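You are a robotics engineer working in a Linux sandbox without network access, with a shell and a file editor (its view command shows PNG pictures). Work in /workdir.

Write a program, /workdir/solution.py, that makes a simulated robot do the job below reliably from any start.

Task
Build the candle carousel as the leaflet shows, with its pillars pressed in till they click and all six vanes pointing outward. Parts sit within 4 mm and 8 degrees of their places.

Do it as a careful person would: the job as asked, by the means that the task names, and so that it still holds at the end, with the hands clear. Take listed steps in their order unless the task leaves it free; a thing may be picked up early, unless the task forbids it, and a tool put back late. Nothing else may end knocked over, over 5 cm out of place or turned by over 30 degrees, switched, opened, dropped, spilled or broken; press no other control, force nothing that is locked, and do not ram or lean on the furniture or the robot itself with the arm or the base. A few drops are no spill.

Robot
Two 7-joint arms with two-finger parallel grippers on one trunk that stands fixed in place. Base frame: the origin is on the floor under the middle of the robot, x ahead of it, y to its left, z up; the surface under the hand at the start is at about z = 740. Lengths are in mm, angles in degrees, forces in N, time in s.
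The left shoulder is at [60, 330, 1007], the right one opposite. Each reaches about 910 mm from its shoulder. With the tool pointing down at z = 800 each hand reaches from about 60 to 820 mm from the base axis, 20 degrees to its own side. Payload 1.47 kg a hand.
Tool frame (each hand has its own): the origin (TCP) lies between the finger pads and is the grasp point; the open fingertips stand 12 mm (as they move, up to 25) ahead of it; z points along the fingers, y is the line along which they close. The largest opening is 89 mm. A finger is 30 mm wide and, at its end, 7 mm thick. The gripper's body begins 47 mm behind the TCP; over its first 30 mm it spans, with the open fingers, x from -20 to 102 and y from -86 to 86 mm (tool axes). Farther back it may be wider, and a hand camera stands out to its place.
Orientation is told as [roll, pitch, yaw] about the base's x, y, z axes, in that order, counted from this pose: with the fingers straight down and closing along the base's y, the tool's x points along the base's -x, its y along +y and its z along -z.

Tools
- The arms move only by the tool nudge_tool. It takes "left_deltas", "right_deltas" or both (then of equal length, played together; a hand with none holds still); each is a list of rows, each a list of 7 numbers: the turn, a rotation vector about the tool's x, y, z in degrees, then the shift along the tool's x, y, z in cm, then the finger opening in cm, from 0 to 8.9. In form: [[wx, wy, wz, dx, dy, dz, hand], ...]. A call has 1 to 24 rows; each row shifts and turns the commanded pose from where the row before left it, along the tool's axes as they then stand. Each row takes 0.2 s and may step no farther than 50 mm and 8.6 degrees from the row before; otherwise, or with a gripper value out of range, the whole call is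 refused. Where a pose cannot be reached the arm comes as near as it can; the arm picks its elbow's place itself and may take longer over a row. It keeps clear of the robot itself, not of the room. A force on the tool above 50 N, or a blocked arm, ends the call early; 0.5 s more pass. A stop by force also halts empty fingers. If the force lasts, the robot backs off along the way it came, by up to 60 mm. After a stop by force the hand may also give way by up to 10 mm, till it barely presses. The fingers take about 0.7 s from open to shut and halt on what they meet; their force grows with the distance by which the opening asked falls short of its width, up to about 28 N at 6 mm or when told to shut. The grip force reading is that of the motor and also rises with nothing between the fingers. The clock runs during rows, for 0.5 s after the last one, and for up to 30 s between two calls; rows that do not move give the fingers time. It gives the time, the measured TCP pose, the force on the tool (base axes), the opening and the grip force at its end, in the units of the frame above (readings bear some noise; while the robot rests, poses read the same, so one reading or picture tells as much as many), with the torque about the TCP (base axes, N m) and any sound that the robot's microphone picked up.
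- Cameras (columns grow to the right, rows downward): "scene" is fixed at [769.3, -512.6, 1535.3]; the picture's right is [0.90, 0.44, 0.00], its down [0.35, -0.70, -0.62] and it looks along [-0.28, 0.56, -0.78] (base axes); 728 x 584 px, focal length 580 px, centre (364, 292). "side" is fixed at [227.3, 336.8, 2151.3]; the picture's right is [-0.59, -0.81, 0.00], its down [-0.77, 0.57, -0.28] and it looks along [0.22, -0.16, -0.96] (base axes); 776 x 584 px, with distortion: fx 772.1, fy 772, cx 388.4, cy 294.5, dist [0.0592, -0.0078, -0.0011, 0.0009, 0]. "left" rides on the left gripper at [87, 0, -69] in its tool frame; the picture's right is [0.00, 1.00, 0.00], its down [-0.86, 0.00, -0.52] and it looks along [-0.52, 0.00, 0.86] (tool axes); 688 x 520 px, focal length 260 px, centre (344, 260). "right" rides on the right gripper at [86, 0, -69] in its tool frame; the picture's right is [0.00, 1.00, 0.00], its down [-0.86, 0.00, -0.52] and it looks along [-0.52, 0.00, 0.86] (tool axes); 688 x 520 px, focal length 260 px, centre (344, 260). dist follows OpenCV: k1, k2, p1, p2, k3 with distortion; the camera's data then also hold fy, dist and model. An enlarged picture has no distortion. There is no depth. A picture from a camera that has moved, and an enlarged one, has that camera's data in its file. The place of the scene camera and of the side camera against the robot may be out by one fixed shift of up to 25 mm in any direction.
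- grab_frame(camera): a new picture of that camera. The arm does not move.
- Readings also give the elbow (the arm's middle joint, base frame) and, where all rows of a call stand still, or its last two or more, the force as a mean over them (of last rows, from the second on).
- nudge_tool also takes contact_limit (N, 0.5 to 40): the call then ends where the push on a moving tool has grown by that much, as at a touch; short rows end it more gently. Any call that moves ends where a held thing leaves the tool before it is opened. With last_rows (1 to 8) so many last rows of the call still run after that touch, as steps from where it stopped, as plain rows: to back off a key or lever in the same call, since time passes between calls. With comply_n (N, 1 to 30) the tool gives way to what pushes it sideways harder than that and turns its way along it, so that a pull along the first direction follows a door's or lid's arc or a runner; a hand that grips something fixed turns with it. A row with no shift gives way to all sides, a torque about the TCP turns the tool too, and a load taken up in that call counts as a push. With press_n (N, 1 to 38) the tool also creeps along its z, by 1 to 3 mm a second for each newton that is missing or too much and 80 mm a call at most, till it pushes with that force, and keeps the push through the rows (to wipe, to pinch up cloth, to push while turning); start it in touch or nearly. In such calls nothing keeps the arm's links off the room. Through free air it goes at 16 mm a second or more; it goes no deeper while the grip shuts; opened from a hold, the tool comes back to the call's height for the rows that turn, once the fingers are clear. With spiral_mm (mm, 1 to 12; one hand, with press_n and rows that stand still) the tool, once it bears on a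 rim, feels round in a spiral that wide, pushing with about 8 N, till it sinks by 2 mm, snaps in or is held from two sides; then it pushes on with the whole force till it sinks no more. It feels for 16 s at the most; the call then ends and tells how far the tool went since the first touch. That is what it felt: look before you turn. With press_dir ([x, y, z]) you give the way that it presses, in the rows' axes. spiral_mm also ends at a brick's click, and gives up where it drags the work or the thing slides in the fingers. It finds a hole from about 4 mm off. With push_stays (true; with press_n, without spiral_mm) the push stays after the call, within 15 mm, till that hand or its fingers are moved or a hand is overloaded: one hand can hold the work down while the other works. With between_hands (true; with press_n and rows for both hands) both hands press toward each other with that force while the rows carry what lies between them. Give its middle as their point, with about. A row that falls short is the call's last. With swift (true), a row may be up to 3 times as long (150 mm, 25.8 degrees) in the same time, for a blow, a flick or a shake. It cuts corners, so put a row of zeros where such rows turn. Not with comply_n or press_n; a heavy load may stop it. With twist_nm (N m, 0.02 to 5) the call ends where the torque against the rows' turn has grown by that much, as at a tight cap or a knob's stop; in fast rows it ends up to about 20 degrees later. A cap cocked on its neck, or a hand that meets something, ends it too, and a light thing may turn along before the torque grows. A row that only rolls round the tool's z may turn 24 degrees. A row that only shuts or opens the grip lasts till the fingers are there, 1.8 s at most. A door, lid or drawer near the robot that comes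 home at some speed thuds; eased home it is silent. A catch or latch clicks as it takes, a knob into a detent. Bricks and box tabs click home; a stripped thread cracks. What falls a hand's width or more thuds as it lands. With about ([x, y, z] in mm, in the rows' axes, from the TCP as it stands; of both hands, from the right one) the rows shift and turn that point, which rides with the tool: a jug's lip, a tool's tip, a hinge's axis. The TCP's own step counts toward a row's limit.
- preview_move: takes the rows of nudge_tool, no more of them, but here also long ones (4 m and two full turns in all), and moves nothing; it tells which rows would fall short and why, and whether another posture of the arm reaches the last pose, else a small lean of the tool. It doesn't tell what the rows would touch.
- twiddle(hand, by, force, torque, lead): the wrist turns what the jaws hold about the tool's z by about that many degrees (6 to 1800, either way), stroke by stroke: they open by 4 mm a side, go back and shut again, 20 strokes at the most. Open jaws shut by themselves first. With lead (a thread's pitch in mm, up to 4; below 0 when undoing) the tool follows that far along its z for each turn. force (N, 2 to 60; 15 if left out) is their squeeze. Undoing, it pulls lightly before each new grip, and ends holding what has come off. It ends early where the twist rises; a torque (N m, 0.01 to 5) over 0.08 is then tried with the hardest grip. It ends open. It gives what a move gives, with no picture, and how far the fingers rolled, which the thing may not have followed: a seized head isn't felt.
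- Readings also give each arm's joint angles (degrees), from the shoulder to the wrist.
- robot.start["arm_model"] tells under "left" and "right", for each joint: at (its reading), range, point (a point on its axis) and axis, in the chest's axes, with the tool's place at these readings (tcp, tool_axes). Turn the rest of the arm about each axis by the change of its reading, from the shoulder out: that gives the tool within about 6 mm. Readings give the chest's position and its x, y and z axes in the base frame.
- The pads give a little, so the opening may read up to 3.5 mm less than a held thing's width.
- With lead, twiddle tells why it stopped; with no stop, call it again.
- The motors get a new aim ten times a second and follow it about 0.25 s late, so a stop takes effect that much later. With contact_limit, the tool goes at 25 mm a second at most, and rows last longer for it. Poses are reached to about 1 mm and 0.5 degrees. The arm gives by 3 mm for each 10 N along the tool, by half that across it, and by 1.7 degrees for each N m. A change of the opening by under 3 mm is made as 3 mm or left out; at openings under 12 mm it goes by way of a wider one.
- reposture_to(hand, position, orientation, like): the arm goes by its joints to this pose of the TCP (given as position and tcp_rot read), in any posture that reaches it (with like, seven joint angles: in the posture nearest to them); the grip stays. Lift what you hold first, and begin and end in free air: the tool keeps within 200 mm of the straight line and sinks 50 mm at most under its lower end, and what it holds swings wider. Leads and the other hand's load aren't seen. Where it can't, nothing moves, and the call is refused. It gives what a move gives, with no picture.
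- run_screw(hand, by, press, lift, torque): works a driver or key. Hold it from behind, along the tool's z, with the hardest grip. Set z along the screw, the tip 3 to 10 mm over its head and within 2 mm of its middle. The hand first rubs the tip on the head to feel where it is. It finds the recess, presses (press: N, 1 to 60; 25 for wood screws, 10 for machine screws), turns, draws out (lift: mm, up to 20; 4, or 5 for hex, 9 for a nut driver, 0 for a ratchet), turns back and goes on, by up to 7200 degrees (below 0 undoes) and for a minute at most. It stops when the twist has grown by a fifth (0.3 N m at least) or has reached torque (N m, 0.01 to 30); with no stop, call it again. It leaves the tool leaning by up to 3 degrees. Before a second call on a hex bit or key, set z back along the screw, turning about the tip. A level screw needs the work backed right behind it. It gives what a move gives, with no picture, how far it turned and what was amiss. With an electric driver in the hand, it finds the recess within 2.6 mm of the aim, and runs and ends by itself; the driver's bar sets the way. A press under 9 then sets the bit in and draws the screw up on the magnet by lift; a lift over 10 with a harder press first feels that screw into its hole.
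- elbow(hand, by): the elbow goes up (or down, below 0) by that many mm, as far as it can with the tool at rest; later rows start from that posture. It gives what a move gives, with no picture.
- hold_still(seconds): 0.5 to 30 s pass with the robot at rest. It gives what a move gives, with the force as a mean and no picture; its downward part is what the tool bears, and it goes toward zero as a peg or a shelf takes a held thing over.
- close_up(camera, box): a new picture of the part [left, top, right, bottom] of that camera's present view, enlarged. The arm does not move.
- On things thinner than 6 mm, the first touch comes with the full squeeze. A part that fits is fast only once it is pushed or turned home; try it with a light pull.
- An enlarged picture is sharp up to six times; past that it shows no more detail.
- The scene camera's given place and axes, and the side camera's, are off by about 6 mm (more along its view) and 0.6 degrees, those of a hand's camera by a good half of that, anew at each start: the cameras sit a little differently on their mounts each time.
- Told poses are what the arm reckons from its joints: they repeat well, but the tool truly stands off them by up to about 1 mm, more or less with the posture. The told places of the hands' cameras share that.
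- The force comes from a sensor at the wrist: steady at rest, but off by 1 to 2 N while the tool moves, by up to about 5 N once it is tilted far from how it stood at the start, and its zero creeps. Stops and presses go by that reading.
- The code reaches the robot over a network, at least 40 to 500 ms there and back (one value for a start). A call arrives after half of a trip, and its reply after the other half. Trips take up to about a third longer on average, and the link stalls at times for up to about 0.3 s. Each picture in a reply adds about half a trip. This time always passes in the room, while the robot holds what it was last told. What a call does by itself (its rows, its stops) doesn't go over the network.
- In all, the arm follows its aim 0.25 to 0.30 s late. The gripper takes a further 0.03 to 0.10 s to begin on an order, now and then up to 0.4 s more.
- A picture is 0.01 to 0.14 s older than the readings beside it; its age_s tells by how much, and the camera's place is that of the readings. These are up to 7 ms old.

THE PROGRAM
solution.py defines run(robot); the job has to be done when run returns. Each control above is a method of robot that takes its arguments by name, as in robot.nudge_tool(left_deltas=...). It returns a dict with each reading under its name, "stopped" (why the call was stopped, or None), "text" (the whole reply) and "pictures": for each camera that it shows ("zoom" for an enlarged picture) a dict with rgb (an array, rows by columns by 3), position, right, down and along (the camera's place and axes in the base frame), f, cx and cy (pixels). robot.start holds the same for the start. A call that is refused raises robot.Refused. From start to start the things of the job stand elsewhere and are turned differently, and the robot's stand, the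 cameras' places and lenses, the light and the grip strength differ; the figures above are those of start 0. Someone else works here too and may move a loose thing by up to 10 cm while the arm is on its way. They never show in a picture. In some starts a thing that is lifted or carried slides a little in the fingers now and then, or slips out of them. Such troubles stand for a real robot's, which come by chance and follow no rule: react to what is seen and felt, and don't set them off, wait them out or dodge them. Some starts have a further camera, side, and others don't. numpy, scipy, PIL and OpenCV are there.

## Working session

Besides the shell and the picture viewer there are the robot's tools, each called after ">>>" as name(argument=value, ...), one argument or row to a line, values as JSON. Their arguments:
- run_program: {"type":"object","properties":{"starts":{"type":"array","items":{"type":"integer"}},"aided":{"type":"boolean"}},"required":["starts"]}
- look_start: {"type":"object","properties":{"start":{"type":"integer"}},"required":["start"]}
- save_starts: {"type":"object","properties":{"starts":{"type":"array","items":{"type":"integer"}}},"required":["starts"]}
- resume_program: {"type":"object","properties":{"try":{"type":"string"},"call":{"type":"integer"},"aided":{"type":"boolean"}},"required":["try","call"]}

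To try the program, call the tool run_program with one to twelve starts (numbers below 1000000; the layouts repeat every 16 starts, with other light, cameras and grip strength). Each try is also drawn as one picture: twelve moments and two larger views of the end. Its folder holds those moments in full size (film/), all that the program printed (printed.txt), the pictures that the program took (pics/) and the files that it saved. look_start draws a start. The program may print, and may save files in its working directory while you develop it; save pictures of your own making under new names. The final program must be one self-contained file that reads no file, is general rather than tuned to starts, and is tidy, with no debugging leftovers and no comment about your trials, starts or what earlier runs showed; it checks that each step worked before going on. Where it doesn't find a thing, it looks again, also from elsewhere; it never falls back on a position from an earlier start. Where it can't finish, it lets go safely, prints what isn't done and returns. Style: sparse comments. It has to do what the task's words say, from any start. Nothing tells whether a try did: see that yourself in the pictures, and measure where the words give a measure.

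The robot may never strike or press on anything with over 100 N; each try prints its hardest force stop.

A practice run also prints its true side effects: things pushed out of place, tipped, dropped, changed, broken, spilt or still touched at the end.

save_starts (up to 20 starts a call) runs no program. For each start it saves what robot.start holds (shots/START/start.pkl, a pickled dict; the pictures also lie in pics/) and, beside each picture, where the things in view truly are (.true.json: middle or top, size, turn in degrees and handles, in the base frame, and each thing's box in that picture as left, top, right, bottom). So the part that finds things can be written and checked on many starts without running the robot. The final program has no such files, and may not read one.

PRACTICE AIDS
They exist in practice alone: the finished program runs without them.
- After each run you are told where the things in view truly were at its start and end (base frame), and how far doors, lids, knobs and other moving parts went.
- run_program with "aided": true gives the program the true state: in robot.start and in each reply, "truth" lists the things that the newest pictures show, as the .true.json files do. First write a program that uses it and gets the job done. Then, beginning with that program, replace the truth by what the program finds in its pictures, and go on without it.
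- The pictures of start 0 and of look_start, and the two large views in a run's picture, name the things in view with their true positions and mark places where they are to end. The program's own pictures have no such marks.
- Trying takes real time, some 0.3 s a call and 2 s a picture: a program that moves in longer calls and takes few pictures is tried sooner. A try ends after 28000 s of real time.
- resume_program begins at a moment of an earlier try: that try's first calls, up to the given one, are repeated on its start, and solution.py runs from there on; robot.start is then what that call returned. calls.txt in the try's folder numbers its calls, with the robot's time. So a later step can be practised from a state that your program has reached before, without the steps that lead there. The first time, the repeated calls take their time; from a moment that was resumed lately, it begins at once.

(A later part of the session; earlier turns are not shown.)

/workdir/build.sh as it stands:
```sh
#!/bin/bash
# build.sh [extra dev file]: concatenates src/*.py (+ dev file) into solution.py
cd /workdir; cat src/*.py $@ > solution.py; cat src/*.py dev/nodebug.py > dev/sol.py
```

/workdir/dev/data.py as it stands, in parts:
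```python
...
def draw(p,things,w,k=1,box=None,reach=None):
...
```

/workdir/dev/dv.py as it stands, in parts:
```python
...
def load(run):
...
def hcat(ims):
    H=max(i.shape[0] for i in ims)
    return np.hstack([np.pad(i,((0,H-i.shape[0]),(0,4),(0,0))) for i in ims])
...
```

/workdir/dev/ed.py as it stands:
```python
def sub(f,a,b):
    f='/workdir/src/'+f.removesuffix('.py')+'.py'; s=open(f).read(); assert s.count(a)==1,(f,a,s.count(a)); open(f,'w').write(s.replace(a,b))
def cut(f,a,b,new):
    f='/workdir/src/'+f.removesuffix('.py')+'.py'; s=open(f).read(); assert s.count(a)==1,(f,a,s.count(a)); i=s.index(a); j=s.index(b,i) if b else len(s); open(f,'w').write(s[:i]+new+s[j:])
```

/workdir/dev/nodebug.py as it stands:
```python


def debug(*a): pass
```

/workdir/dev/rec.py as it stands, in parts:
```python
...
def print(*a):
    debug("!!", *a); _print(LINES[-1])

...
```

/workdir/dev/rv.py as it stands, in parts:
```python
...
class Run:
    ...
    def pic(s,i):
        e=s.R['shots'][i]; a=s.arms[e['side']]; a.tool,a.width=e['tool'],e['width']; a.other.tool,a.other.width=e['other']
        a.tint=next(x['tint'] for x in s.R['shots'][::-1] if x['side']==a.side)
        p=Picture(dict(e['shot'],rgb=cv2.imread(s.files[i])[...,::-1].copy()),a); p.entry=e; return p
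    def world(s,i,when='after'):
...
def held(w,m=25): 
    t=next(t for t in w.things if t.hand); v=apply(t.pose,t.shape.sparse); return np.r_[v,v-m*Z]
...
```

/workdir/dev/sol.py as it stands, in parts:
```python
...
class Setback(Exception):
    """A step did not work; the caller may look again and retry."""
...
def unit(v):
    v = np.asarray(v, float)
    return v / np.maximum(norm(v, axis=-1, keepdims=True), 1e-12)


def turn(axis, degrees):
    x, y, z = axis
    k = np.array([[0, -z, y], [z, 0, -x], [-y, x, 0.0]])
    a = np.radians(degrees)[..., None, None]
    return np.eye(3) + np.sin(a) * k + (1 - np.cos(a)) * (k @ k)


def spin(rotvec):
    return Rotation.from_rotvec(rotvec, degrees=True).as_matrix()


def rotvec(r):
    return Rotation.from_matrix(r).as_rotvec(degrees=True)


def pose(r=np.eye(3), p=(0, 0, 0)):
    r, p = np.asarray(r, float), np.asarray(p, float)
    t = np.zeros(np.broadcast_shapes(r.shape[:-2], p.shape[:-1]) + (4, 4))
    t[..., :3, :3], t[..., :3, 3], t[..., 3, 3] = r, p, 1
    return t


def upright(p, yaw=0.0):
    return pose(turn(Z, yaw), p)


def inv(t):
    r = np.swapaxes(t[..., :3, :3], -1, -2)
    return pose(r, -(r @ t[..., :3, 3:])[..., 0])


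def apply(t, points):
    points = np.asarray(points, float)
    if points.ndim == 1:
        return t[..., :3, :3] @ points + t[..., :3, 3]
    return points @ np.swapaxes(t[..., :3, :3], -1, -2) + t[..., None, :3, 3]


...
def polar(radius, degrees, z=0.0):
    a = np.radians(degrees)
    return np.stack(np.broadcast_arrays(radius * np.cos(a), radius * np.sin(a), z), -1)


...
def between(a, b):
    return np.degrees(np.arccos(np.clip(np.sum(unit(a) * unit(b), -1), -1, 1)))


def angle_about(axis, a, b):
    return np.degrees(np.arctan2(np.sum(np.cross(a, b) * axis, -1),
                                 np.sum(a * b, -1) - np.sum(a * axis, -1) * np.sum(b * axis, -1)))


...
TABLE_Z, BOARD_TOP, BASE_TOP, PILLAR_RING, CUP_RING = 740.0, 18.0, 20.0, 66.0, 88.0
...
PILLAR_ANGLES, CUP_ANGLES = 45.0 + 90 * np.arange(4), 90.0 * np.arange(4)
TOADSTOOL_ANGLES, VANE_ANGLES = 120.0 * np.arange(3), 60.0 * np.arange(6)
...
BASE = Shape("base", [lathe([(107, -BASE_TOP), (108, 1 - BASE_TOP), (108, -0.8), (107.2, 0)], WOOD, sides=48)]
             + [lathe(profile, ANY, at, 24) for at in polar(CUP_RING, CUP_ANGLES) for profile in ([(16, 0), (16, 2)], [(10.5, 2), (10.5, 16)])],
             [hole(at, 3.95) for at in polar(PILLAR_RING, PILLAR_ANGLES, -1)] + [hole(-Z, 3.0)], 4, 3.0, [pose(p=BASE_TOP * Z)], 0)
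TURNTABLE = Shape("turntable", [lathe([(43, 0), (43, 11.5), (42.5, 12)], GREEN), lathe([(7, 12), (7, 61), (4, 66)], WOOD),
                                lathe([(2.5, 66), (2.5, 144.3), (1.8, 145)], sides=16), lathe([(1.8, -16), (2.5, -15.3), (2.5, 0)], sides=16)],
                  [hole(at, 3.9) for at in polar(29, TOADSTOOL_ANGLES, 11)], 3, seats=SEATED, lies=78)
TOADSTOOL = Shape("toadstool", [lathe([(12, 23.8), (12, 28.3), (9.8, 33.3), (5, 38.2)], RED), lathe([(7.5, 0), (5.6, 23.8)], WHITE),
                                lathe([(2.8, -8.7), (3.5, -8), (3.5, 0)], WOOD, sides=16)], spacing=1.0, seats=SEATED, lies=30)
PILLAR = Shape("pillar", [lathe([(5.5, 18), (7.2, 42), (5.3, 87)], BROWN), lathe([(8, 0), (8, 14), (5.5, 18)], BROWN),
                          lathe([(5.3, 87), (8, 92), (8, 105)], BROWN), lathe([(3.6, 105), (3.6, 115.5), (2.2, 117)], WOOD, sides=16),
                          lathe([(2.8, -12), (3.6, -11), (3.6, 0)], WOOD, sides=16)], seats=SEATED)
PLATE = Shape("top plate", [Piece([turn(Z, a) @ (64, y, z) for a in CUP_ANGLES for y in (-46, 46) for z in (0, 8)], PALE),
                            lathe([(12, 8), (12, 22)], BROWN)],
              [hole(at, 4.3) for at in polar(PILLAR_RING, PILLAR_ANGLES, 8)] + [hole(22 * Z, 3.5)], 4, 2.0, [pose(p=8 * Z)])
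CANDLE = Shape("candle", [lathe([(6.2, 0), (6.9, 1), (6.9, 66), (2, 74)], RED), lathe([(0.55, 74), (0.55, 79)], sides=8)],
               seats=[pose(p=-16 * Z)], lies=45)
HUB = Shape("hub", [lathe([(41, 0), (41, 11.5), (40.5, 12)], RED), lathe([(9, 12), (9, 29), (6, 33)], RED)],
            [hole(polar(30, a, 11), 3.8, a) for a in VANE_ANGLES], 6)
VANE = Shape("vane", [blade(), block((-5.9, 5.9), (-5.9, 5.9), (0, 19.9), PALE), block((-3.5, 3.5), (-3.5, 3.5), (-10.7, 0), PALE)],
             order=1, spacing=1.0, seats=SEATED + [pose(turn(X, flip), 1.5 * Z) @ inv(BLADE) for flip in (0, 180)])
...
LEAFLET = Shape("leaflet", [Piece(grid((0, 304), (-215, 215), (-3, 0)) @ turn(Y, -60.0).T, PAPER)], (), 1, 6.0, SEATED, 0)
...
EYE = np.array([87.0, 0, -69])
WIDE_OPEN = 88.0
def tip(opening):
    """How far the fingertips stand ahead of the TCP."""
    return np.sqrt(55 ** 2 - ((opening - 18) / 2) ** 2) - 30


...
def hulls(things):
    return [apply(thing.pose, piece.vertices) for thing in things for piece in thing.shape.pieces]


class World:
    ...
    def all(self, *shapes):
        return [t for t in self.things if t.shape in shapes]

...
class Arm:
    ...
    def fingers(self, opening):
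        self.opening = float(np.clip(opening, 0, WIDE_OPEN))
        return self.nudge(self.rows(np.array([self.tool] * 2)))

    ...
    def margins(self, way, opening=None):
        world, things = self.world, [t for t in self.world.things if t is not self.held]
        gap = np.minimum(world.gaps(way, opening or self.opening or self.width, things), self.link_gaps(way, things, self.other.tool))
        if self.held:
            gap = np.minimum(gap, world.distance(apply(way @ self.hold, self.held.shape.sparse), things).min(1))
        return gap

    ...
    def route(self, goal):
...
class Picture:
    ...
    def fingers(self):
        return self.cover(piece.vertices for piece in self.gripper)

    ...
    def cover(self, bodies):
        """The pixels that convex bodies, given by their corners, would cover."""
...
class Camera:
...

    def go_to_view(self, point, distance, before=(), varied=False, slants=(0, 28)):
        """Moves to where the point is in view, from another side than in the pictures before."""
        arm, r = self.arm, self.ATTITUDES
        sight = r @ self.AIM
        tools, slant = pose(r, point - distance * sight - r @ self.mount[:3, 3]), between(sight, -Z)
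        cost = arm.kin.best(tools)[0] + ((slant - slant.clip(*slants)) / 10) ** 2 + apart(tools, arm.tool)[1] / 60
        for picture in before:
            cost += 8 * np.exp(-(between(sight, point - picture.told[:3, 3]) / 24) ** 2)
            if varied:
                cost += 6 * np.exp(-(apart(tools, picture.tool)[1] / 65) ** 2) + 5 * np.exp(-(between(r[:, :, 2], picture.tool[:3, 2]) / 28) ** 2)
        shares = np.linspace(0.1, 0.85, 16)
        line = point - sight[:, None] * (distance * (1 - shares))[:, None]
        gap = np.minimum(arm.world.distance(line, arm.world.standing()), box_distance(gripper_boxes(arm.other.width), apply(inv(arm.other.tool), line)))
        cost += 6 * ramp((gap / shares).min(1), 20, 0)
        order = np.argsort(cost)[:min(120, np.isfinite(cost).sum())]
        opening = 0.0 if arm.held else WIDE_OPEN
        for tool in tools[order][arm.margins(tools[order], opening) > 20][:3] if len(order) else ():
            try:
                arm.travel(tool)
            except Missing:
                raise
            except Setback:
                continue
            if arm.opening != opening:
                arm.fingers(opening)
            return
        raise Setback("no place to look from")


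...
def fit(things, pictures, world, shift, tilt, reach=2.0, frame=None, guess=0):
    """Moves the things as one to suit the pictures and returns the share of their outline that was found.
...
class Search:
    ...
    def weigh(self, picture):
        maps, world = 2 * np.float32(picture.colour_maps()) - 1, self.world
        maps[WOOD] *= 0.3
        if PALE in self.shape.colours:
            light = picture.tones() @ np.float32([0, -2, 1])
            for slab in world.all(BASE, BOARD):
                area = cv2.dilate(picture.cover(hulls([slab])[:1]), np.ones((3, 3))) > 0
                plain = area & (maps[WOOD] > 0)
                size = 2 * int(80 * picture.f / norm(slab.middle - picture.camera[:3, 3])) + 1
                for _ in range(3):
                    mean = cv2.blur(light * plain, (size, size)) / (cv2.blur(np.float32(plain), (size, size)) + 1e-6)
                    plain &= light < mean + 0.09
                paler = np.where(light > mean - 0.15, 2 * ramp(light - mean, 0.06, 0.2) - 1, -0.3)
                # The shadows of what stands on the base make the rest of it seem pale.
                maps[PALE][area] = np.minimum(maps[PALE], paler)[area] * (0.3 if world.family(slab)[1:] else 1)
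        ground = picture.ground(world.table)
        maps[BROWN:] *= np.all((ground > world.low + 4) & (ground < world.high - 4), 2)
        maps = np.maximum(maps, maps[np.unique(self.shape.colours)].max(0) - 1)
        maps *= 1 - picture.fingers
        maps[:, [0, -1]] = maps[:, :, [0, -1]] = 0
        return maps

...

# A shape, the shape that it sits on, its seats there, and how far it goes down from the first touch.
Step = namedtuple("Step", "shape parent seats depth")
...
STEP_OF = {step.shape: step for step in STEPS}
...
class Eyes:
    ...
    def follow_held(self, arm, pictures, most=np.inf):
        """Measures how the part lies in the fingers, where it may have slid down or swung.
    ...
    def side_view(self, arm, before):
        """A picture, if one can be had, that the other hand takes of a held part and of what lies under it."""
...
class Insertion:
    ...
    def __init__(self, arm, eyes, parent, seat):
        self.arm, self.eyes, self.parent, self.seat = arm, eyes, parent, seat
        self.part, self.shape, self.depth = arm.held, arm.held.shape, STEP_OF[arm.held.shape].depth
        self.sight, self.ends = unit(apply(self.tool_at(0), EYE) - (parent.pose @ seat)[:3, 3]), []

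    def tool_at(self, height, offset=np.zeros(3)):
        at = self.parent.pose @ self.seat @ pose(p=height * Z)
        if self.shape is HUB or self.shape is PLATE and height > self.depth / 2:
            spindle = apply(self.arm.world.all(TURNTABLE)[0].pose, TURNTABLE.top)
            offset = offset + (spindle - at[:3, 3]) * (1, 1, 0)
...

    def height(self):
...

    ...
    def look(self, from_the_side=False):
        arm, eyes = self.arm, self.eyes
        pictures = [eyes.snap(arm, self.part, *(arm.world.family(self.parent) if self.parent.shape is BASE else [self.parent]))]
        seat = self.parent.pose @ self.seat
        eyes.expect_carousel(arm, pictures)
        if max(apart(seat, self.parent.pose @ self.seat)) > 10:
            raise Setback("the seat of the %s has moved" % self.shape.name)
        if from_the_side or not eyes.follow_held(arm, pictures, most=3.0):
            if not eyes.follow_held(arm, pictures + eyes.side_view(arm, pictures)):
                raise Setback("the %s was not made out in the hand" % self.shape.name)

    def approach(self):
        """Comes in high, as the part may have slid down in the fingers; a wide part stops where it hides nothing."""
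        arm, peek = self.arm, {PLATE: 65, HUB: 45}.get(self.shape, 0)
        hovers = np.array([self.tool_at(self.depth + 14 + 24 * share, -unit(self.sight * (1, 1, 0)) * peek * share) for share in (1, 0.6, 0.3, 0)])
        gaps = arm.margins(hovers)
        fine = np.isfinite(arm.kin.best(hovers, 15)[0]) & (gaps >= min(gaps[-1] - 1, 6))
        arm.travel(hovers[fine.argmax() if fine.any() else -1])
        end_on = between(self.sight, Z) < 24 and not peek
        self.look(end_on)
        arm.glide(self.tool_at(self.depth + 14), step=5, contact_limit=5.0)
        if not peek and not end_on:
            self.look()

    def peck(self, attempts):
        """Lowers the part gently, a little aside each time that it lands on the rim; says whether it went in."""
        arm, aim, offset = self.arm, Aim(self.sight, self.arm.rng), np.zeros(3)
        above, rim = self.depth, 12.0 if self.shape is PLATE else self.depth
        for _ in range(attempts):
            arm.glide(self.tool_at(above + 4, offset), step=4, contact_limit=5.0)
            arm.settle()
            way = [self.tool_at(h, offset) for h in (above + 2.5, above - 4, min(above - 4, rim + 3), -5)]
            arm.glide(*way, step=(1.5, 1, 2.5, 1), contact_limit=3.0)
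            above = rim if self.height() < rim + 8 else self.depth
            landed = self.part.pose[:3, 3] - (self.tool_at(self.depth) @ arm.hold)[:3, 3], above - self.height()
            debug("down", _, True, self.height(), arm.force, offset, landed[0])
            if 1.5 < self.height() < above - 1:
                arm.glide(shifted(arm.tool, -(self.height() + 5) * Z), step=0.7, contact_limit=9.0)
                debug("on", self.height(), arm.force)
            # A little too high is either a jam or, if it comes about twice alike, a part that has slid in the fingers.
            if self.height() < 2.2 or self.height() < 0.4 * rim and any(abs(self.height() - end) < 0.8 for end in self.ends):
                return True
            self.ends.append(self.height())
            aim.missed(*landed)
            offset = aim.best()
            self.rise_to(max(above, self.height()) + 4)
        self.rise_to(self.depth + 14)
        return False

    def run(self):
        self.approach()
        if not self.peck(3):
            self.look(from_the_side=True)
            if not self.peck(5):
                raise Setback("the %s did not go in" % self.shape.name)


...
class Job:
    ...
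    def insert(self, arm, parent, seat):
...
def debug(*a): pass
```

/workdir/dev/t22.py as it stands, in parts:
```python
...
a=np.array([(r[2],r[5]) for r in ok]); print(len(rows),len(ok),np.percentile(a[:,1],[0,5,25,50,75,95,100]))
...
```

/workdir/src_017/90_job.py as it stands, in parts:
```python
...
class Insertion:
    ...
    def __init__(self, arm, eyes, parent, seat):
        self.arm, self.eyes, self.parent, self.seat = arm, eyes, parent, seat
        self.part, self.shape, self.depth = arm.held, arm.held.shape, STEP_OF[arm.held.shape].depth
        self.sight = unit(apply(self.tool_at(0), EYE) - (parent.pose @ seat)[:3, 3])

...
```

```bash
cd /workdir/dev; grep " held " ../runs/019_start26/debug.txt | cut -c1-100; sed -n 1,60p data.py | grep -n "def draw" -A22; python3 - <<'EOF'
from rv import *
r=Run(19,26); p=r.pic(100); w=r.world(100,'before'); a=r.arms['left']; v=a.held
start=v.pose; ims=[draw(p,[v],w,2,apply(v.pose,v.shape.sparse))]
sol.debug=lambda *a: print(*a)
r.job.eyes.follow_held(a,[p]); ims.append(draw(p,[v],w,2,apply(start,v.shape.sparse)))
down = turn(a.tool[:3, 1], angle_about(a.tool[:3, 1], a.tool[:3, 2], -Z))
frame = pose(down @ a.tool[:3, :3], apply(a.tool, (tip(a.width) - 8) * Z))
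for slid in (-2,0,2,4,6):
  for sw in (-6,0,6):
    v.pose=frame @ pose(turn(Y, sw), slid * Z) @ inv(frame) @ start
    q=fit([v],[p],w,np.array([0.8, 0.35, 1.2]), np.array([0.7, 2.0, 1.0]),2,frame); c=inv(frame)@v.pose@inv(start)@frame
    print(slid,sw,round(q,2),c[:3,3],rotvec(c[:3,:3]),'foot',apply(v.pose-start,VANE.foot))
cv2.imwrite('../v/a.png',hcat(ims))
EOF
```

```text
 191.1 c102 p19 held 0.80 [-0.1 -0.2  0.9] [ 0.  -0.  -0.4] 1
 194.9 c105 p20 held 0.83 [-0.2  0.1  0.2] [-0.1 -0.1 -0.5] 1
 249.1 c127 p23 held 0.77 [0.1 0.1 0. ] [-0.1 -0.3  0. ] 1
 252.9 c130 p24 held 0.83 [ 0.3  0.  -0.1] [-0.2  0.5  0. ] 1
 307.5 c156 p27 held 0.74 [0.3 0.1 0.4] [0.  0.5 0.1] 1
 311.6 c159 p28 held 0.81 [0.1 0.  0.2] [-0.   0.7  0. ] 1
 349.8 c178 p31 held 0.87 [-0.  -0.  -0.3] [-0.7  0.4 -0.1] 1
 353.6 c181 p32 held 0.87 [-0.2 -0.2 -0.5] [-0.1  0.3 -0.2] 1
 404.9 c208 p36 held 0.84 [ 0.8  0.  -0.5] [-0.1 -0.2 -0.2] 2
 454.8 c230 p39 held 0.87 [0.1 0.1 0.3] [ 0.1 -0.1  0. ] 1
 458.5 c233 p40 held 0.88 [ 0.  -0.2 -0.2] [ 0.   0.2 -0. ] 1
 493.9 c252 p43 held 0.84 [ 0.  -0.   0.2] [ 0.1 -0.   0. ] 1
 497.8 c255 p44 held 0.84 [-0.  -0.2 -0.3] [ 0.  -0.   0.1] 1
 532.1 c273 p47 held 0.80 [-0.1  0.1 -0.2] [ 0.1 -0.1 -0. ] 1
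 536.0 c276 p48 held 0.79 [ 0.1 -0.1  0.1] [ 0.1 -0.1 -0. ] 1
 655.9 c344 p58 held 0.74 [-0.7  0.2 -0.2] [ 0.1 -0.1  0.2] 1
 704.6 c364 p61 held 0.82 [-0.3  0.1 -0.4] [-0.1 -1.2  0. ] 1
 708.4 c367 p62 held 0.73 [-0.1  0.  -0.1] [ 0.1 -0.2  0. ] 1
 756.8 c388 p65 held 0.85 [-0.4  0.5 -0.5] [-0.3 -0.6  0. ] 1
 761.6 c391 p66 held 0.84 [ 0.1 -0.1  0.3] [ 0.   0.2 -0. ] 1
 807.1 c412 p69 held 0.71 [-0.1  0.  -0.1] [0.4 0.  0. ] 1
 810.9 c415 p70 held 0.72 [-0.  -0.2 -0.1] [-0.1 -0.2  0. ] 1
 850.9 c434 p73 held 0.81 [-0.1 -0.   0.1] [ 0.1 -0.5 -0. ] 1
 854.9 c437 p74 held 0.82 [-0.1  0.  -0.1] [-0.5 -0.1 -0. ] 1
 890.2 c456 p77 held 0.67 [-0.1 -0.  -0.1] [0.2 0.6 0.1] 1
 928.0 c475 p80 held 0.85 [1.1 0.4 1. ] [-0.3 -2.5  0.3] 1
 931.8 c478 p81 held 0.83 [ 0.3 -0.3 -0.1] [ 0.  -0.4 -0.2] 1
 976.4 c500 p84 held 0.80 [-0.3 -0.2 -0.7] [0.2 0.5 0.1] 1
 980.5 c503 p85 held 0.80 [-0.2  0.1 -0. ] [-0.3 -0.  -0.1] 1
1023.3 c524 p88 held 0.75 [-0.3 -0.1  0. ] [ 0.1 -1.2  0. ] 1
1027.3 c527 p89 held 0.76 [-0.1 -0.2 -0.6] [-0.1 -1.4  0.2] 1
1089.4 c558 p93 held 0.80 [ 0.7  0.4 -1.4] [-0.7 -1.2  0.1] 2
1152.3 c588 p97 held 0.79 [-0.   0.1 -1.2] [0.  1.3 0.2] 2
1194.1 c608 p100 held 0.73 [0.1 0.2 4.1] [-0.2  0.3  0.4] 1
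20:def draw(p,things,w,k=1,box=None,reach=None):
21-    im=p.rgb[...,::-1].copy(); o=np.zeros(2)
22-    if box is not None:
23-        uv=p.project(box); lo=np.maximum(uv.min(0)-12,0).astype(int); hi=(uv.max(0)+12).astype(int); im=im[lo[1]:max(hi[1],lo[1]+2),lo[0]:max(hi[0],lo[0]+2)]; o=lo
24-        if im.size==0: return np.zeros((5,5,3),'u1')
25-        if k>20: k=k/max(im.shape[:2])
26-    im=cv2.resize(im,None,fx=k,fy=k,interpolation=cv2.INTER_CUBIC)
27-    for t in things:
28-        rows,rim=outline(t,p,[x for x in w.things if x is not t],400)
29-        for uv,r in zip((p.project(apply(t.pose,t.shape.edges[rows,0]))-o+.5)*k-.5,rim):
30-            cv2.circle(im,tuple((uv*16).astype(int).tolist()),10,(255,255,0) if r else (255,0,255),-1,cv2.LINE_AA,4)
31-    return im
32-def T(R,name): return [t for t in R['start']['truth'] if name in t['name']]
33-def setup(s):
34-    R,w,arms,pics=load(s); x=pickle.load(open('/workdir/dev/cal.pkl','rb'))[s]
35-    for p in pics:
36-        if p.tag=='wide': p.arm.tint=table_tones(p)
37-    for a,o in zip(arms.values(),(x[4:10],x[10:16])): a.lens=pose(spin(o[3:]),o[:3])
38-    w.things.append(Thing(BASE,upright(x[:3],x[3]))); w.low,w.high=Plan(pics,740).bounds()
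39-    return R,w,arms,pics
40-def rect(p,frame,xr,yr,res=0.5):
41-    g=grid(np.arange(xr[0],xr[1],res),np.arange(yr[0],yr[1],res),[0]); n=len(np.arange(xr[0],xr[1],res))
42-    return sample(p.rgb[...,::-1].copy(),p.project(apply(frame,g)).reshape(n,-1,2))
held 0.7314125250236452 [0.13 0.2  4.12] [-0.24  0.25  0.42] 1
-2 -6 0.74 [ 0.86  0.16 -1.7 ] [ 0.19 -5.24  0.38] foot [-1.71 -1.18  2.44]
-2 0 0.65 [ 0.21  0.29 -1.15] [ 0.35 -2.35  0.46] foot [-0.9  -0.66  1.45]
-2 6 0.52 [ 0.9   0.35 -1.32] [-0.04  5.43  0.3 ] foot [3.49 2.   0.84]
0 -6 0.76 [ 0.73  0.06 -0.08] [-0.01 -4.68  0.43] foot [-1.55 -1.08  0.73]
0 0 0.7 [0.1  0.15 0.52] [ 0.24 -1.34  0.57] foot [-0.57 -0.33 -0.35]
0 6 0.55 [0.53 0.32 0.42] [0.04 5.06 0.45] foot [ 2.96  1.73 -0.88]
2 -6 0.76 [0.55 0.2  1.69] [-0.17 -3.98  0.18] foot [-1.23 -1.18 -1.15]
2 0 0.76 [0.07 0.17 2.36] [-0.03 -0.53  0.47] foot [-0.11 -0.24 -2.3 ]
2 6 0.69 [-0.61  0.15  3.07] [0.12 2.75 0.72] foot [ 0.79  0.53 -3.35]
4 -6 0.73 [0.8  0.23 3.87] [-0.49 -3.84 -0.03] foot [-0.83 -1.2  -3.35]
4 0 0.78 [0.13 0.2  4.12] [-0.24  0.25  0.42] foot [ 0.4  -0.09 -4.15]
4 6 0.73 [-0.5   0.12  4.57] [0.05 3.36 0.74] foot [ 1.18  0.78 -4.91]
6 -6 0.72 [0.56 0.25 5.32] [-0.23 -3.95  0.53] foot [-1.17 -1.21 -4.79]
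6 0 0.72 [-0.02  0.2   5.88] [-0.4  -0.03  0.27] foot [ 0.2  -0.37 -5.88]
6 6 0.72 [-0.53  0.1   5.71] [0.05 4.18 0.79] foot [ 1.53  1.05 -6.11]
```

View /workdir/v/a.png

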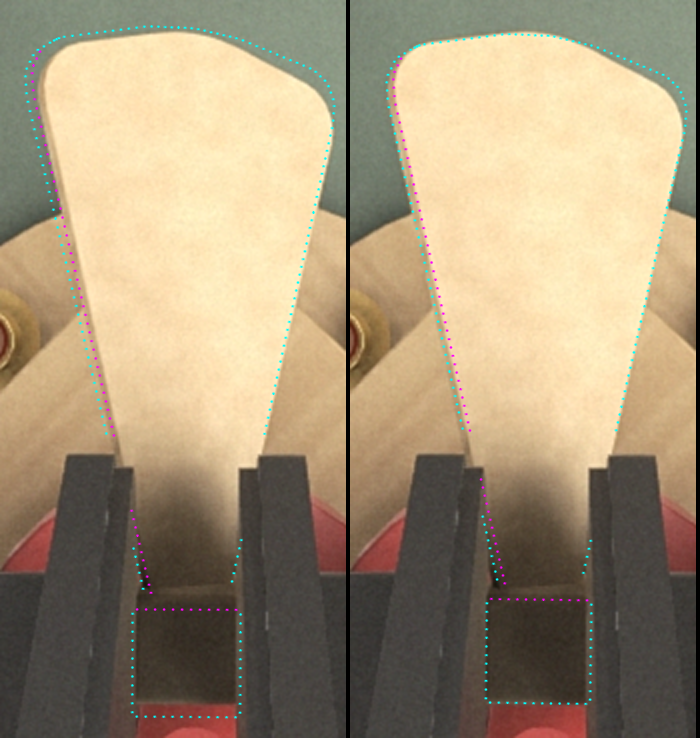

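```bash
cd /workdir/dev; python3 - <<'EOF'
from rv import *
r=Run(19,26); p=r.pic(100); w=r.world(100,'before'); a=r.arms['left']; v=a.held
start=v.pose; ims=[]
down = turn(a.tool[:3, 1], angle_about(a.tool[:3, 1], a.tool[:3, 2], -Z))
frame = pose(down @ a.tool[:3, :3], apply(a.tool, (tip(a.width) - 8) * Z))
res=[]
for slid in (-4,0,4,8):
  for sw in (-36,-28,-22,-16,-12,-8,0,10):
    v.pose=frame @ pose(turn(Y, sw), slid * Z) @ inv(frame) @ start
    q=fit([v],[p],w,np.array([1.6, 0.7, 2.4]), np.array([1.4, 4.0, 2.0]),3,frame); c=inv(frame)@v.pose@inv(start)@frame
    res.append((q,v.pose,slid,sw,c))
res.sort(key=lambda e:-e[0])
for q,at,slid,sw,c in res[:12]: print(slid,sw,round(q,2),c[:3,3],rotvec(c[:3,:3]),'foot',apply(at-start,VANE.foot))
for e in res[:1]:
    v.pose=e[1]; ims.append(draw(p,[v],w,2,apply(start,v.shape.sparse)))
ims.append(draw(p,[],w,2,apply(start,v.shape.sparse)))
cv2.imwrite('../v/a.png',hcat(ims))
print(inv(a.tool)@start, a.width)
EOF
```

```text
0 -8 0.82 [1.45 0.25 1.26] [-0.96 -5.3  -0.16] foot [-0.78 -1.53 -0.5 ]
4 -8 0.8 [1.04 0.23 2.98] [-0.94 -4.   -0.03] foot [-0.54 -1.32 -2.44]
4 0 0.79 [0.38 0.2  4.4 ] [-0.66 -0.36  0.31] foot [ 0.45 -0.35 -4.35]
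4 -12 0.78 [1.22 0.25 2.52] [-0.97 -4.92 -0.14] foot [-0.8  -1.55 -1.82]
0 0 0.77 [0.28 0.23 2.4 ] [-0.2  -1.11  0.35] foot [-0.11 -0.45 -2.27]
0 -12 0.76 [ 1.16  0.12 -0.93] [-0.15 -5.9   0.25] foot [-1.66 -1.35  1.78]
8 0 0.75 [0.16 0.31 6.16] [-0.81  1.26  0.24] foot [ 1.15 -0.13 -6.29]
0 10 0.75 [-0.31  0.22  3.8 ] [0.23 1.97 0.6 ] foot [ 0.68  0.43 -4.01]
4 10 0.74 [-0.52  0.17  4.97] [0.39 3.53 0.76] foot [ 1.16  0.94 -5.31]
-4 -8 0.74 [ 1.57  0.24 -3.34] [ 0.22 -7.2   0.2 ] foot [-1.97 -1.45  4.43]
8 -8 0.73 [0.47 0.21 5.32] [-1.11 -2.35  0.  ] foot [-0.22 -1.18 -5.01]
-4 -12 0.72 [ 1.69  0.3  -4.32] [ 0.25 -7.76  0.17] foot [-2.09 -1.59  5.52]
[[  0.87   0.     0.5  -17.5 ]
 [  0.    -1.     0.    -0.  ]
 [  0.5   -0.    -0.87  31.59]
 [  0.     0.     0.     1.  ]] 11.9
```

View /workdir/v/a.png

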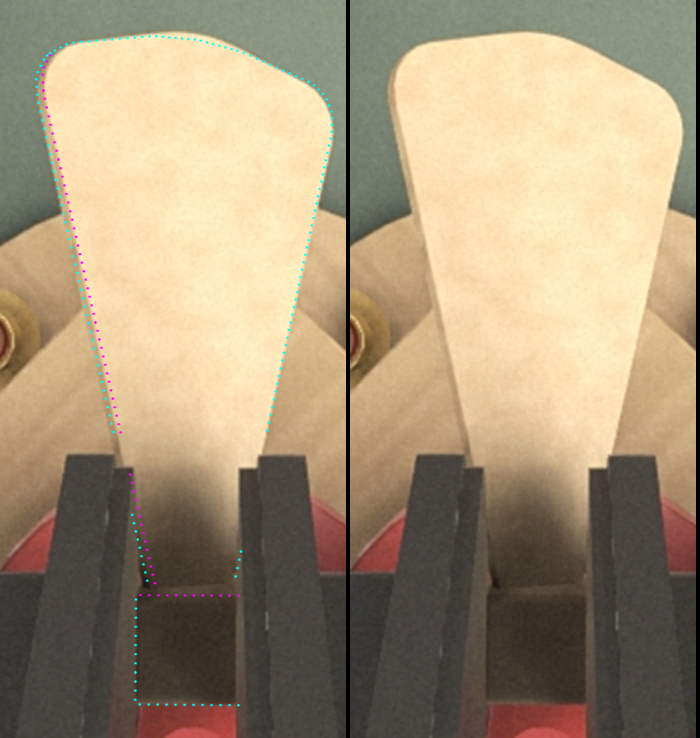

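```bash
cd /workdir; ls runs/019_start26 runs/019_start26/film; python3 - <<'EOF'
import json,glob,numpy as np
np.set_printoptions(suppress=True,precision=2,linewidth=170)
for s in range(16):
    j=json.load(open(f'shots/{s}/pics/000_scene.json')); print(s,np.array(j['position']),np.array(j['along']),j['f'],[k for k in j if k not in('position','along','right','down','f','cx','cy')], len(glob.glob(f'shots/{s}/pics/000_side.png')))
for f in sorted(glob.glob('runs/019*/pics/000_scene.json')):
    j=json.load(open(f)); print(f,np.array(j['position']),np.array(j['along']),j['f'],j.get('dist'))
EOF
```

```text
runs/019_start26:
calls.txt
debug.txt
film
film.png
pics
printed.txt
rec.pkl
solution.py

runs/019_start26/film:
00_0s.png
01_40s.png
02_98s.png
03_141s.png
04_220s.png
05_352s.png
06_493s.png
07_754s.png
08_886s.png
09_1036s.png
10_1287s.png
11_1477s.png
0 [ 769.3 -512.6 1535.3] [-0.28  0.56 -0.78] 579.9 ['age_s'] 1
1 [ 944.2  222.2 1706.8] [-0.47 -0.11 -0.88] 643.2 ['age_s'] 1
2 [ 819.7 -582.9 1410.1] [-0.51  0.58 -0.64] 579.0 ['age_s'] 1
3 [ 689.2 -633.8 1592. ] [-0.09  0.61 -0.79] 533.3 ['age_s'] 1
4 [ 569.  -652.  1605.4] [ 0.01  0.55 -0.83] 556.5 ['age_s'] 1
5 [  -3.1 -462.8 1512.9] [ 0.49  0.5  -0.71] 658.5 ['age_s'] 1
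6 [ 946.3   11.5 1682. ] [-0.53 -0.06 -0.85] 570.4 ['age_s'] 1
7 [ -58.1 -333.6 1588.1] [ 0.45  0.41 -0.79] 677.4 ['age_s'] 1
8 [ 730.4 -605.1 1574.5] [-0.26  0.61 -0.75] 557.0 ['age_s'] 1
9 [ 958.9 -737.  1632.1] [-0.42  0.65 -0.64] 802.3 ['age_s'] 1
10 [ 706.2 -713.7 1491.7] [-0.26  0.66 -0.71] 630.2 ['age_s'] 1
11 [ 918.5 -463.4 1950.3] [-0.31  0.43 -0.85] 802.3 ['age_s'] 1
12 [-160.8 -297.9 1539.1] [ 0.63  0.37 -0.68] 631.2 ['age_s'] 1
13 [ 856.3 -746.6 1863.3] [-0.19  0.62 -0.76] 695.9 ['age_s'] 1
14 [ 918.4 -363.5 1547.3] [-0.46  0.5  -0.73] 576.0 ['age_s'] 1
15 [ 786.2 -407.  1526.8] [-0.24  0.58 -0.78] 597.5 ['age_s'] 1
runs/019_start20/pics/000_scene.json [ 298.7 -778.4 1912. ] [ 0.19  0.55 -0.82] 773.5 None
runs/019_start21/pics/000_scene.json [ 803.1 -387.2 1656.9] [-0.27  0.42 -0.86] 582.0 None
runs/019_start23/pics/000_scene.json [-139.7 -346.1 1520.5] [ 0.55  0.43 -0.71] 667.5 None
runs/019_start24/pics/000_scene.json [ 718.4  504.3 1691.3] [-0.36 -0.29 -0.89] 547.7 None
runs/019_start25/pics/000_scene.json [ -63.5 -374.4 1495.5] [ 0.53  0.48 -0.7 ] 634.4 None
runs/019_start26/pics/000_scene.json [ 795.2 -640.8 1521.8] [-0.34  0.61 -0.71] 605.2 None
```

View /workdir/runs/019_start26/film.png

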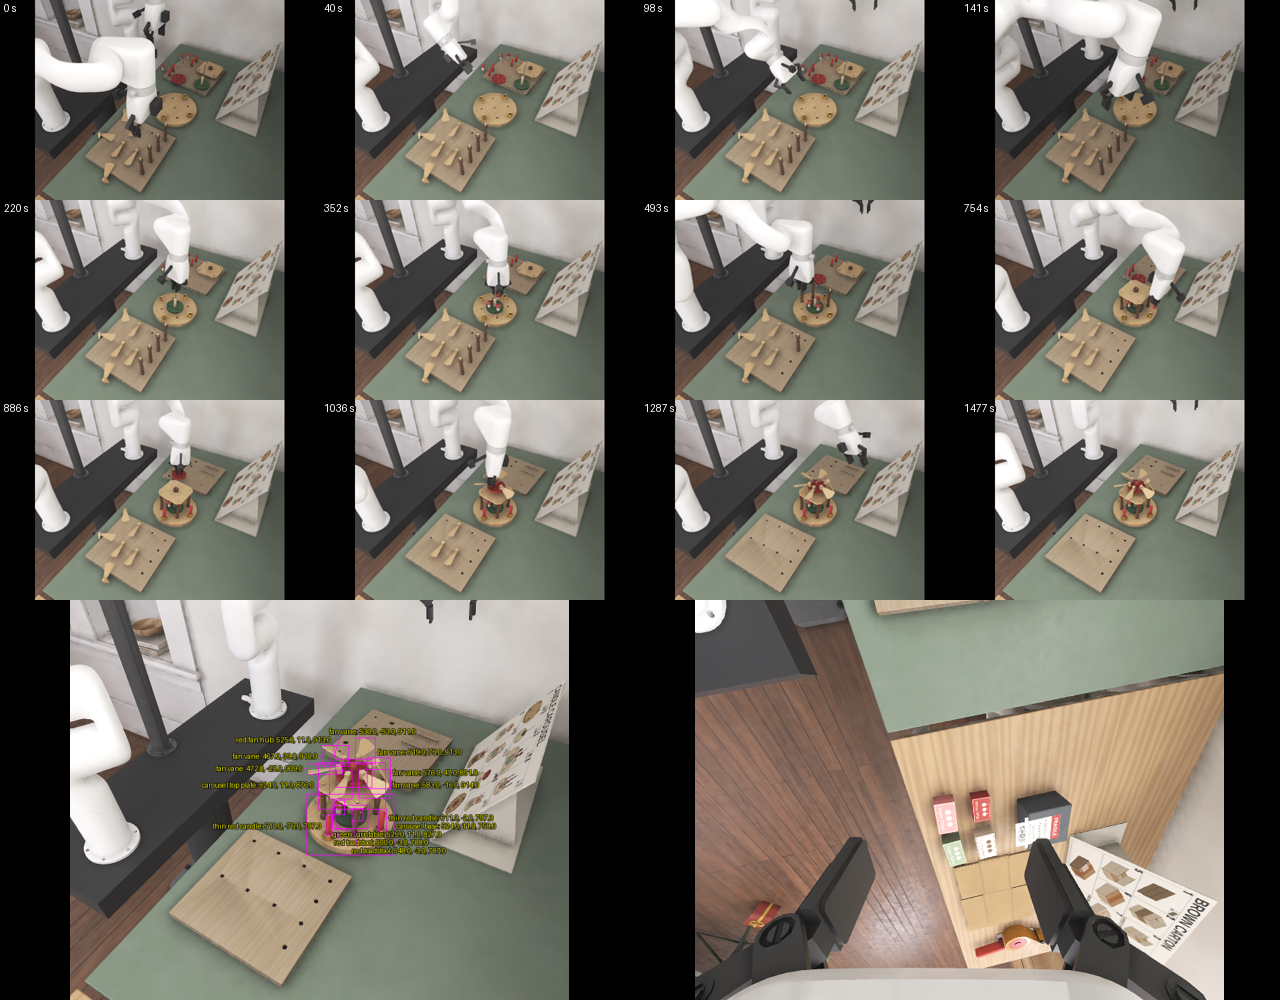

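```bash
cd /workdir/dev; cat > t23.py <<'EOF'
from rv import *
import collections
from multiprocessing import Pool
def one(d):
    n,s=int(d.split('/')[-1][:3]),int(d.split('start')[1]); r=Run(n,s); out=[]
    class Rb:
        Refused=KeyError
        def preview_move(s,**k): return {}
    seen=set(); name=''
    for l in open(d+'/debug.txt'):
        w=l.split()
        if len(w)<4: continue
        if w[3]=='PLAN': name=w[4]; first=True
        if w[3]=='carousel' and first and name:
            i=int(w[2][1:]); e=r.R['shots'][i]; W=r.world(i,'before'); a=r.arms[e['side']]
            if not a.held: continue
            first=False; h=a.other; a.tool,a.width=e['tool'],e['width']; h.tool,h.width=e['other']; h.robot=Rb(); h.opening=h.width; a.opening=0
            rep=next(x[2] for x in r.log[int(w[1][1:])-1::-1] if h.side+'_joint angles' in x[2]); h.joints=np.array(rep[h.side+'_joint angles'])
            cam=r.job.eyes.cameras[h]; e0=next(x for x in r.R['shots'] if x['side']==h.side); sh=e0['shot']
            cam.mount=inv(e0['tool'])@pose(spin(rotvec(np.array([sh["right"], sh["down"], sh["along"]]).T)), sh["position"])
            class P: told=pose(p=e['shot']['position']); tool=e['tool']
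            got=[]
            def travel(t):
                if h.route(t) is None: raise Setback('x')
                got.append(t)
            h.travel=travel; h.fingers=lambda o:None
            foot=apply(a.held.pose,a.held.shape.foot); res=[]
            for dist in (280,400):
                try:
                    cam.go_to_view(foot,dist,[P],slants=(44,62)); eye=(got[-1]@cam.mount)[:3,3]; res.append(int(between(eye-foot,P.told[:3,3]-foot))); break
                except Setback: res.append(None)
            out.append((d[-10:],name,a.side,res))
    return out
if __name__=='__main__':
    R=sum(Pool(2).map(one,sorted(glob.glob('/workdir/runs/019*')+glob.glob('/workdir/runs/017*'))),[])
    print(len(R),collections.Counter((len(x[3]),x[3][-1] is not None) for x in R)); print(np.percentile([x[3][-1] for x in R if x[3][-1]],[0,5,25,50]))
    for x in R:
        if len(x[3])>1: print(x)
EOF
export OPENBLAS_NUM_THREADS=1; time python3 t23.py 2>&1 | tail -50; cd ..; for p in turntable toadstool pillar top candle hub; do echo == $p; python3 dev/t22.py $p | grep -v ", None, (" | cut -c1-90 | sed 's/np.float64//' | head -14; done
```

```text
241 Counter({(1, True): 226, (2, True): 15})
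[30. 39. 50. 59.]
('17_start13', 'toadstool', 'left', [None, 55])
('17_start13', 'vane', 'left', [None, 72])
('17_start14', 'toadstool', 'left', [None, 78])
('17_start14', 'vane', 'left', [None, 42])
('17_start15', 'top', 'left', [None, 32])
('17_start15', 'vane', 'left', [None, 71])
('17_start15', 'vane', 'left', [None, 66])
('017_start4', 'vane', 'right', [None, 69])
('017_start9', 'vane', 'left', [None, 69])
('19_start20', 'vane', 'right', [None, 70])
('19_start21', 'vane', 'right', [None, 51])
('19_start21', 'vane', 'right', [None, 67])
('19_start23', 'vane', 'left', [None, 31])
('19_start25', 'vane', 'left', [None, 69])
('19_start26', 'vane', 'left', [None, 50])
== turntable
25 24 [-3.8 -3.5 -3.2 -2.6 -2.4 -1.4 -1.3]
0 24 [-3.8 -3.2 -2.6 -2.4 -1.3]
['018_start22', 0, 0, (0.4, 1), 0, 8.79, (-3.61, 2.1), (0.72, -2.0)]
== toadstool
121 66 [-4.5 -2.8 -2.4 -2.  -1.7 -1.1  0.9]
0 66 [-4.5 -2.4 -2.  -1.7  0.9]
['016_start14', 0, 0, (-0.0, 0), 0, 7.78, None, None]
['016_start14', 0, 0, (-0.0, 0), 1, 7.78, None, None]
['016_start14', 0, 0, (-0.0, 0), 2, 7.73, None, None]
['016_start14', 0, 0, (-0.0, 0), 3, 7.59, (7.65, 0.7), None]
['016_start14', 0, 0, (-0.0, 0), 4, 7.72, None, None]
['016_start14', 0, 0, (-0.0, 0), 5, 7.78, None, None]
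['016_start14', 0, 0, (-0.0, 0), 6, 7.29, (7.3, 0.4), None]
['016_start14', 0, 0, (-0.2, 0), 0, 7.8, None, None]
['016_start14', 0, 0, (-0.2, 0), 1, 7.79, None, None]
['016_start14', 0, 0, (-0.2, 0), 2, 7.58, (7.61, 0.9), None]
['016_start14', 0, 0, (-0.2, 0), 3, 7.54, (7.61, 1.2), None]
['016_start14', 0, 0, (-0.2, 0), 4, 7.61, (7.61, 0.9), None]
== pillar
100 73 [-0.4 -0.3  0.1  0.4  0.8  1.2  1.3]
0 73 [-0.4  0.1  0.4  0.8  1.3]
['/016_start5', 0, 0, (1.1, 0), 0, 8.13, (8.33, -0.4), None]
['/016_start5', 0, 0, (0.3, 0), 0, 9.05, (0.66, 0.6), (0.9, 0.8)]
['/016_start5', 0, 0, (1.4, 0), 0, 7.97, (-0.43, 5.8), (0.89, 0.9)]
['/016_start8', 0, 0, (0.4, 0), 0, 9.25, (0.55, 0.9), (0.88, 0.3)]
['/016_start8', 0, 0, (1.1, 0), 0, 10.39, (-0.01, -2.2), (0.9, -0.6)]
['017_start12', 0, 0, (-0.8, 2), 0, 9.68, (8.28, -0.3), None]
['017_start12', 0, 0, (-0.1, 2), 0, 9.2, (0.3, 8.9), (0.86, 0.4)]
['017_start13', 0, 0, (-0.6, 2), 0, 8.95, (0.25, 6.7), (0.82, 0.1)]
['017_start13', 0, 0, (-1.0, 2), 0, 9.14, (0.57, 5.2), (0.8, 0.2)]
['017_start14', 0, 0, (-1.2, 2), 0, 1.6, (1.52, 8.5), (0.77, 0.6)]
['017_start15', 0, 0, (0.0, 2), 0, 9.48, (0.7, 6.4), (0.81, 0.3)]
['/017_start4', 0, 0, (0.1, 1), 0, 8.9, (0.51, 7.3), (0.91, 1.1)]
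== top
25 18 [-1.3 -1.2 -0.8 -0.5 -0.4  0.1  0.2]
0 18 [-1.3 -0.8 -0.5 -0.4  0.2]
['017_start15', 0, 0, (0.2, 1), 0, 4.4, (3.99, -1.7), (0.83, -0.3)]
['/017_start4', 0, 0, (0.3, 1), 0, 7.6, (-0.88, 4.7), (0.83, -0.4)]
['/017_start9', 0, 0, (0.3, 1), 0, 8.19, (7.79, 0.0), None]
['018_start22', 0, 0, (-0.2, 1), 0, 7.9, (-0.4, 6.3), (0.78, -0.5)]
['018_start24', 0, 0, (-0.1, 1), 0, 9.2, (9.1, -0.1), None]
['018_start24', 0, 0, (-0.1, 1), 1, 8.41, (-0.19, -0.8), (0.8, -0.4)]
['019_start21', 0, 0, (0.2, 1), 0, 8.06, (-0.44, 6.1), (0.85, -0.9)]
== candle
94 59 [-1.8 -0.8 -0.4 -0.   0.2  0.6  0.7]
0 59 [-1.8 -0.4 -0.   0.2  0.7]
['/016_start0', 0, 0, (0.1, 0), 0, 12.69, (-0.41, 9.3), (0.91, -0.4)]
['016_start11', 0, 0, (0.5, 0), 0, 13.24, (0.04, 12.0), (0.88, 0.3)]
['016_start11', 0, 0, (-0.1, 0), 0, 8.87, (-0.22, 1.5), (0.93, 0.3)]
['016_start13', 0, 0, (0.3, 0), 0, 13.74, (0.64, 10.3), (0.9, -0.1)]
['/016_start5', 0, 0, (0.6, 0), 0, 1.68, (0.68, -0.1), (0.92, 0.0)]
['/016_start5', 0, 0, (0.7, 0), 0, 15.07, None, None]
['/016_start5', 0, 0, (0.7, 0), 1, 13.87, (13.77, 0.1), None]
['/016_start7', 0, 0, (-0.0, 0), 0, 13.65, (0.28, 11.1), (0.86, -0.3)]
['017_start12', 0, 0, (0.1, 1), 0, 9.51, (-1.19, 7.7), (0.87, 1.2)]
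['017_start13', 0, 0, (0.1, 1), 0, 13.08, (0.38, 9.1), (0.9, 0.2)]
['017_start14', 0, 0, (-0.1, 1), 0, 12.21, (-0.3, 10.2), (0.9, -0.3)]
['017_start14', 0, 0, (0.0, 1), 0, 12.17, (-0.33, 9.5), (0.91, 0.1)]
== hub
21 21 [-0.1 -0.1 -0.   0.2  0.5  0.9  0.9]
0 21 [-0.1 -0.   0.2  0.5  0.9]
real	0m30.891s
user	0m53.290s
sys	0m0.755s
```

```bash
cd /workdir/dev; cat > /tmp/e.py <<'EOF'
import sys; sys.path.insert(0,'/workdir/dev')
from ed import *
sub('60_picture','''    def go_to_view(self, point, distance, before=(), varied=False, slants=(0, 28)):
        """Moves to where the point is in view, from another side than in the pictures before."""
''','''    def viewpoints(self, point, distance, before, varied, slants):
        """The best few free tool poses with the point in view, from another side than in the pictures before."""
''')
cut('60_picture','        opening = 0.0 if arm.held else WIDE_OPEN',None,'''        return tools[order][arm.margins(tools[order], WIDE_OPEN * (not arm.held)) > 20][:3] if len(order) else ()

    def go_to_view(self, point, distance, before=(), varied=False, slants=(0, 28)):
        arm = self.arm
        for tool in (tool for far in (distance, distance + 120) for tool in self.viewpoints(point, far, before, varied, slants)):
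            try:
                arm.travel(tool)
            except Missing:
                raise
            except Setback:
                continue
            if not arm.held and arm.opening != WIDE_OPEN:
                arm.fingers(WIDE_OPEN)
            return
        raise Setback("no place to look from")
''')
cut('85_steps','# A shape, the shape','STEP_OF','''# A shape, the shape that it sits on, its seats there, how far it goes down from the first touch, and how high it may
# stop and still count as in. A rotor tips under a peg that lands beside the hole, which leaves less slack.
Step = namedtuple("Step", "shape parent seats depth slack", defaults=[2.2])
STEPS = [
    Step(TURNTABLE, BASE, [pose(p=2 * Z)], 14.0),
    Step(TOADSTOOL, TURNTABLE, pose(p=polar(29, TOADSTOOL_ANGLES, 12)), 8.7, 1.0),
    Step(PILLAR, BASE, pose(p=polar(PILLAR_RING, PILLAR_ANGLES)), 12.0),
    Step(PLATE, BASE, [pose(p=105 * Z)], 42.0),
    Step(CANDLE, BASE, pose(p=polar(CUP_RING, CUP_ANGLES)), 16.0),
    Step(HUB, BASE, [pose(p=135 * Z)], 12.0),
    Step(VANE, HUB, upright(polar(30, VANE_ANGLES, 12), VANE_ANGLES), 10.7, 0.5),
]
''')
sub('90_job','''        self.sight, self.ends = unit(apply(self.tool_at(0), EYE) - (parent.pose @ seat)[:3, 3]), []''','''        self.sight = unit(apply(self.tool_at(0), EYE) - (parent.pose @ seat)[:3, 3])''')
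cut('90_job','        if from_the_side or not eyes.follow_held','    def approach','''        as_expected = eyes.follow_held(arm, pictures, most=2.5)
        side = eyes.side_view(arm, pictures) if from_the_side or not as_expected else []
        if not (eyes.follow_held(arm, pictures + side) if side else as_expected):
            raise Setback("the %s was not made out in the hand" % self.shape.name)

''')
sub('90_job','def peck(self, attempts):','def peck(self, attempts, slack):')
sub('90_job','if 1.5 < self.height() < above - 1:','if slack - 0.7 < self.height() < above - 1:')
cut('90_job','            # A little too high','            aim.missed','''            if self.height() < slack:
                return True
''')
sub('90_job','''        self.approach()
        if not self.peck(3):
            self.look(from_the_side=True)
            if not self.peck(5):''','''        slack = STEP_OF[self.shape].slack
        self.approach()
        if not self.peck(3, slack):
            self.look(from_the_side=True)
            if not self.peck(5, slack + 1.2):''')
sub('75_search','maps *= 1 - picture.fingers','maps *= 1 - (picture.fingers | picture.cover(hulls(world.all(LEAFLET))))')
EOF
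python3 /tmp/e.py; cd ..; ./build.sh dev/rec.py; cat dev/t21.py; cd dev; export OPENBLAS_NUM_THREADS=1; time python3 t21.py '019*' 2>&1 | tail
```

```text
"""replays the part search on the surveys of job runs: t21.py [glob]"""
from rv import *
from data import NAME
import json
from multiprocessing import Pool
def one(d):
    cv2.setNumThreads(1); s=int(d.split('start')[1]); r=Run(int(d.split('/')[-1][:3]),s)
    n=next(i for i,e in enumerate(r.R['shots']) if any(t[0]=='vane' for t in e['before']))
    w=r.world(n,'before'); old=[t for t in w.things if t.shape in NAME]; w.things=[t for t in w.things if t not in old]
    first=next(i for i in range(2,n) if r.R['shots'][i]['side']=='right')
    L,Rb=sorted(w.all(BOARD),key=lambda t:-t.middle[1])
    areas=[(L.middle,[r.pic(i) for i in (0,first-3,first-2,first-1)]),(Rb.middle,[r.pic(i) for i in (1,n-3,n-2,n-1)])]
    for _,ps in areas:
        for p in ps: register(p,w.all(BASE,BOARD),w)
    t0=time.time(); r.job.eyes.find_parts(areas); line='%s %.0fs'%(d[-11:],time.time()-t0)
    tr=json.load(open('/workdir/shots/%d/pics/000_scene.true.json'%(s%16)))['things']
    for sh,name in NAME.items():
        f=w.all(sh); line+=' | %s%s'%(name[:2],'' if len(f)==len(STEP_OF[sh].seats) else ' COUNT %d'%len(f))+' %d'%(100*min([t.quality for t in f]+[9]))
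        for t in f:
            ks=[k for k in tr if name in k['name']]
            if ks:
                k=min(ks,key=lambda k:norm(k['centre']-t.middle)); e=norm(k['centre']-t.middle); dt=between(t.pose[:3,2],Z)-k['tilt']
                if (e>4 or abs(dt)>6) and not (sh is CANDLE and e>40 and abs(dt)<6): line+='(e%.0f t%.0f/%d)'%(e,between(t.pose[:3,2],Z),k['tilt'])
            elif t.pose[2,2]<.99: line+='(t%.0f)'%between(t.pose[:3,2],Z)
    return line
if __name__=='__main__':
    with Pool(2) as P:
        for l in P.imap(one,[d for d in sorted(glob.glob('/workdir/runs/'+(sys.argv[1:] or ['01[678]'])[0]+'_*')) if os.path.exists(d+'/rec.pkl')]): print(l,flush=True)
019_start20 24s | pl 86 | tu 83 | hu 82 | pi 94 | ca 76 | to 73 | va 91
019_start21 19s | pl 89 | tu 86 | hu 86 | pi 90 | ca 90 | to 83 | va 87
019_start23 18s | pl 97 | tu 87 | hu 88 | pi 87 | ca 91 | to 91 | va 78(e2 t67/74)
019_start24 30s | pl 83 | tu 78 | hu 82 | pi 95 | ca 76 | to 83 | va 89
019_start25 20s | pl 88 | tu 83 | hu 84 | pi 93 | ca 83 | to 79 | va 95
019_start26 20s | pl 90 | tu 82 | hu 85 | pi 87 | ca 89 | to 81 | va 86
real	1m16.762s
user	1m58.785s
sys	0m1.289s
```

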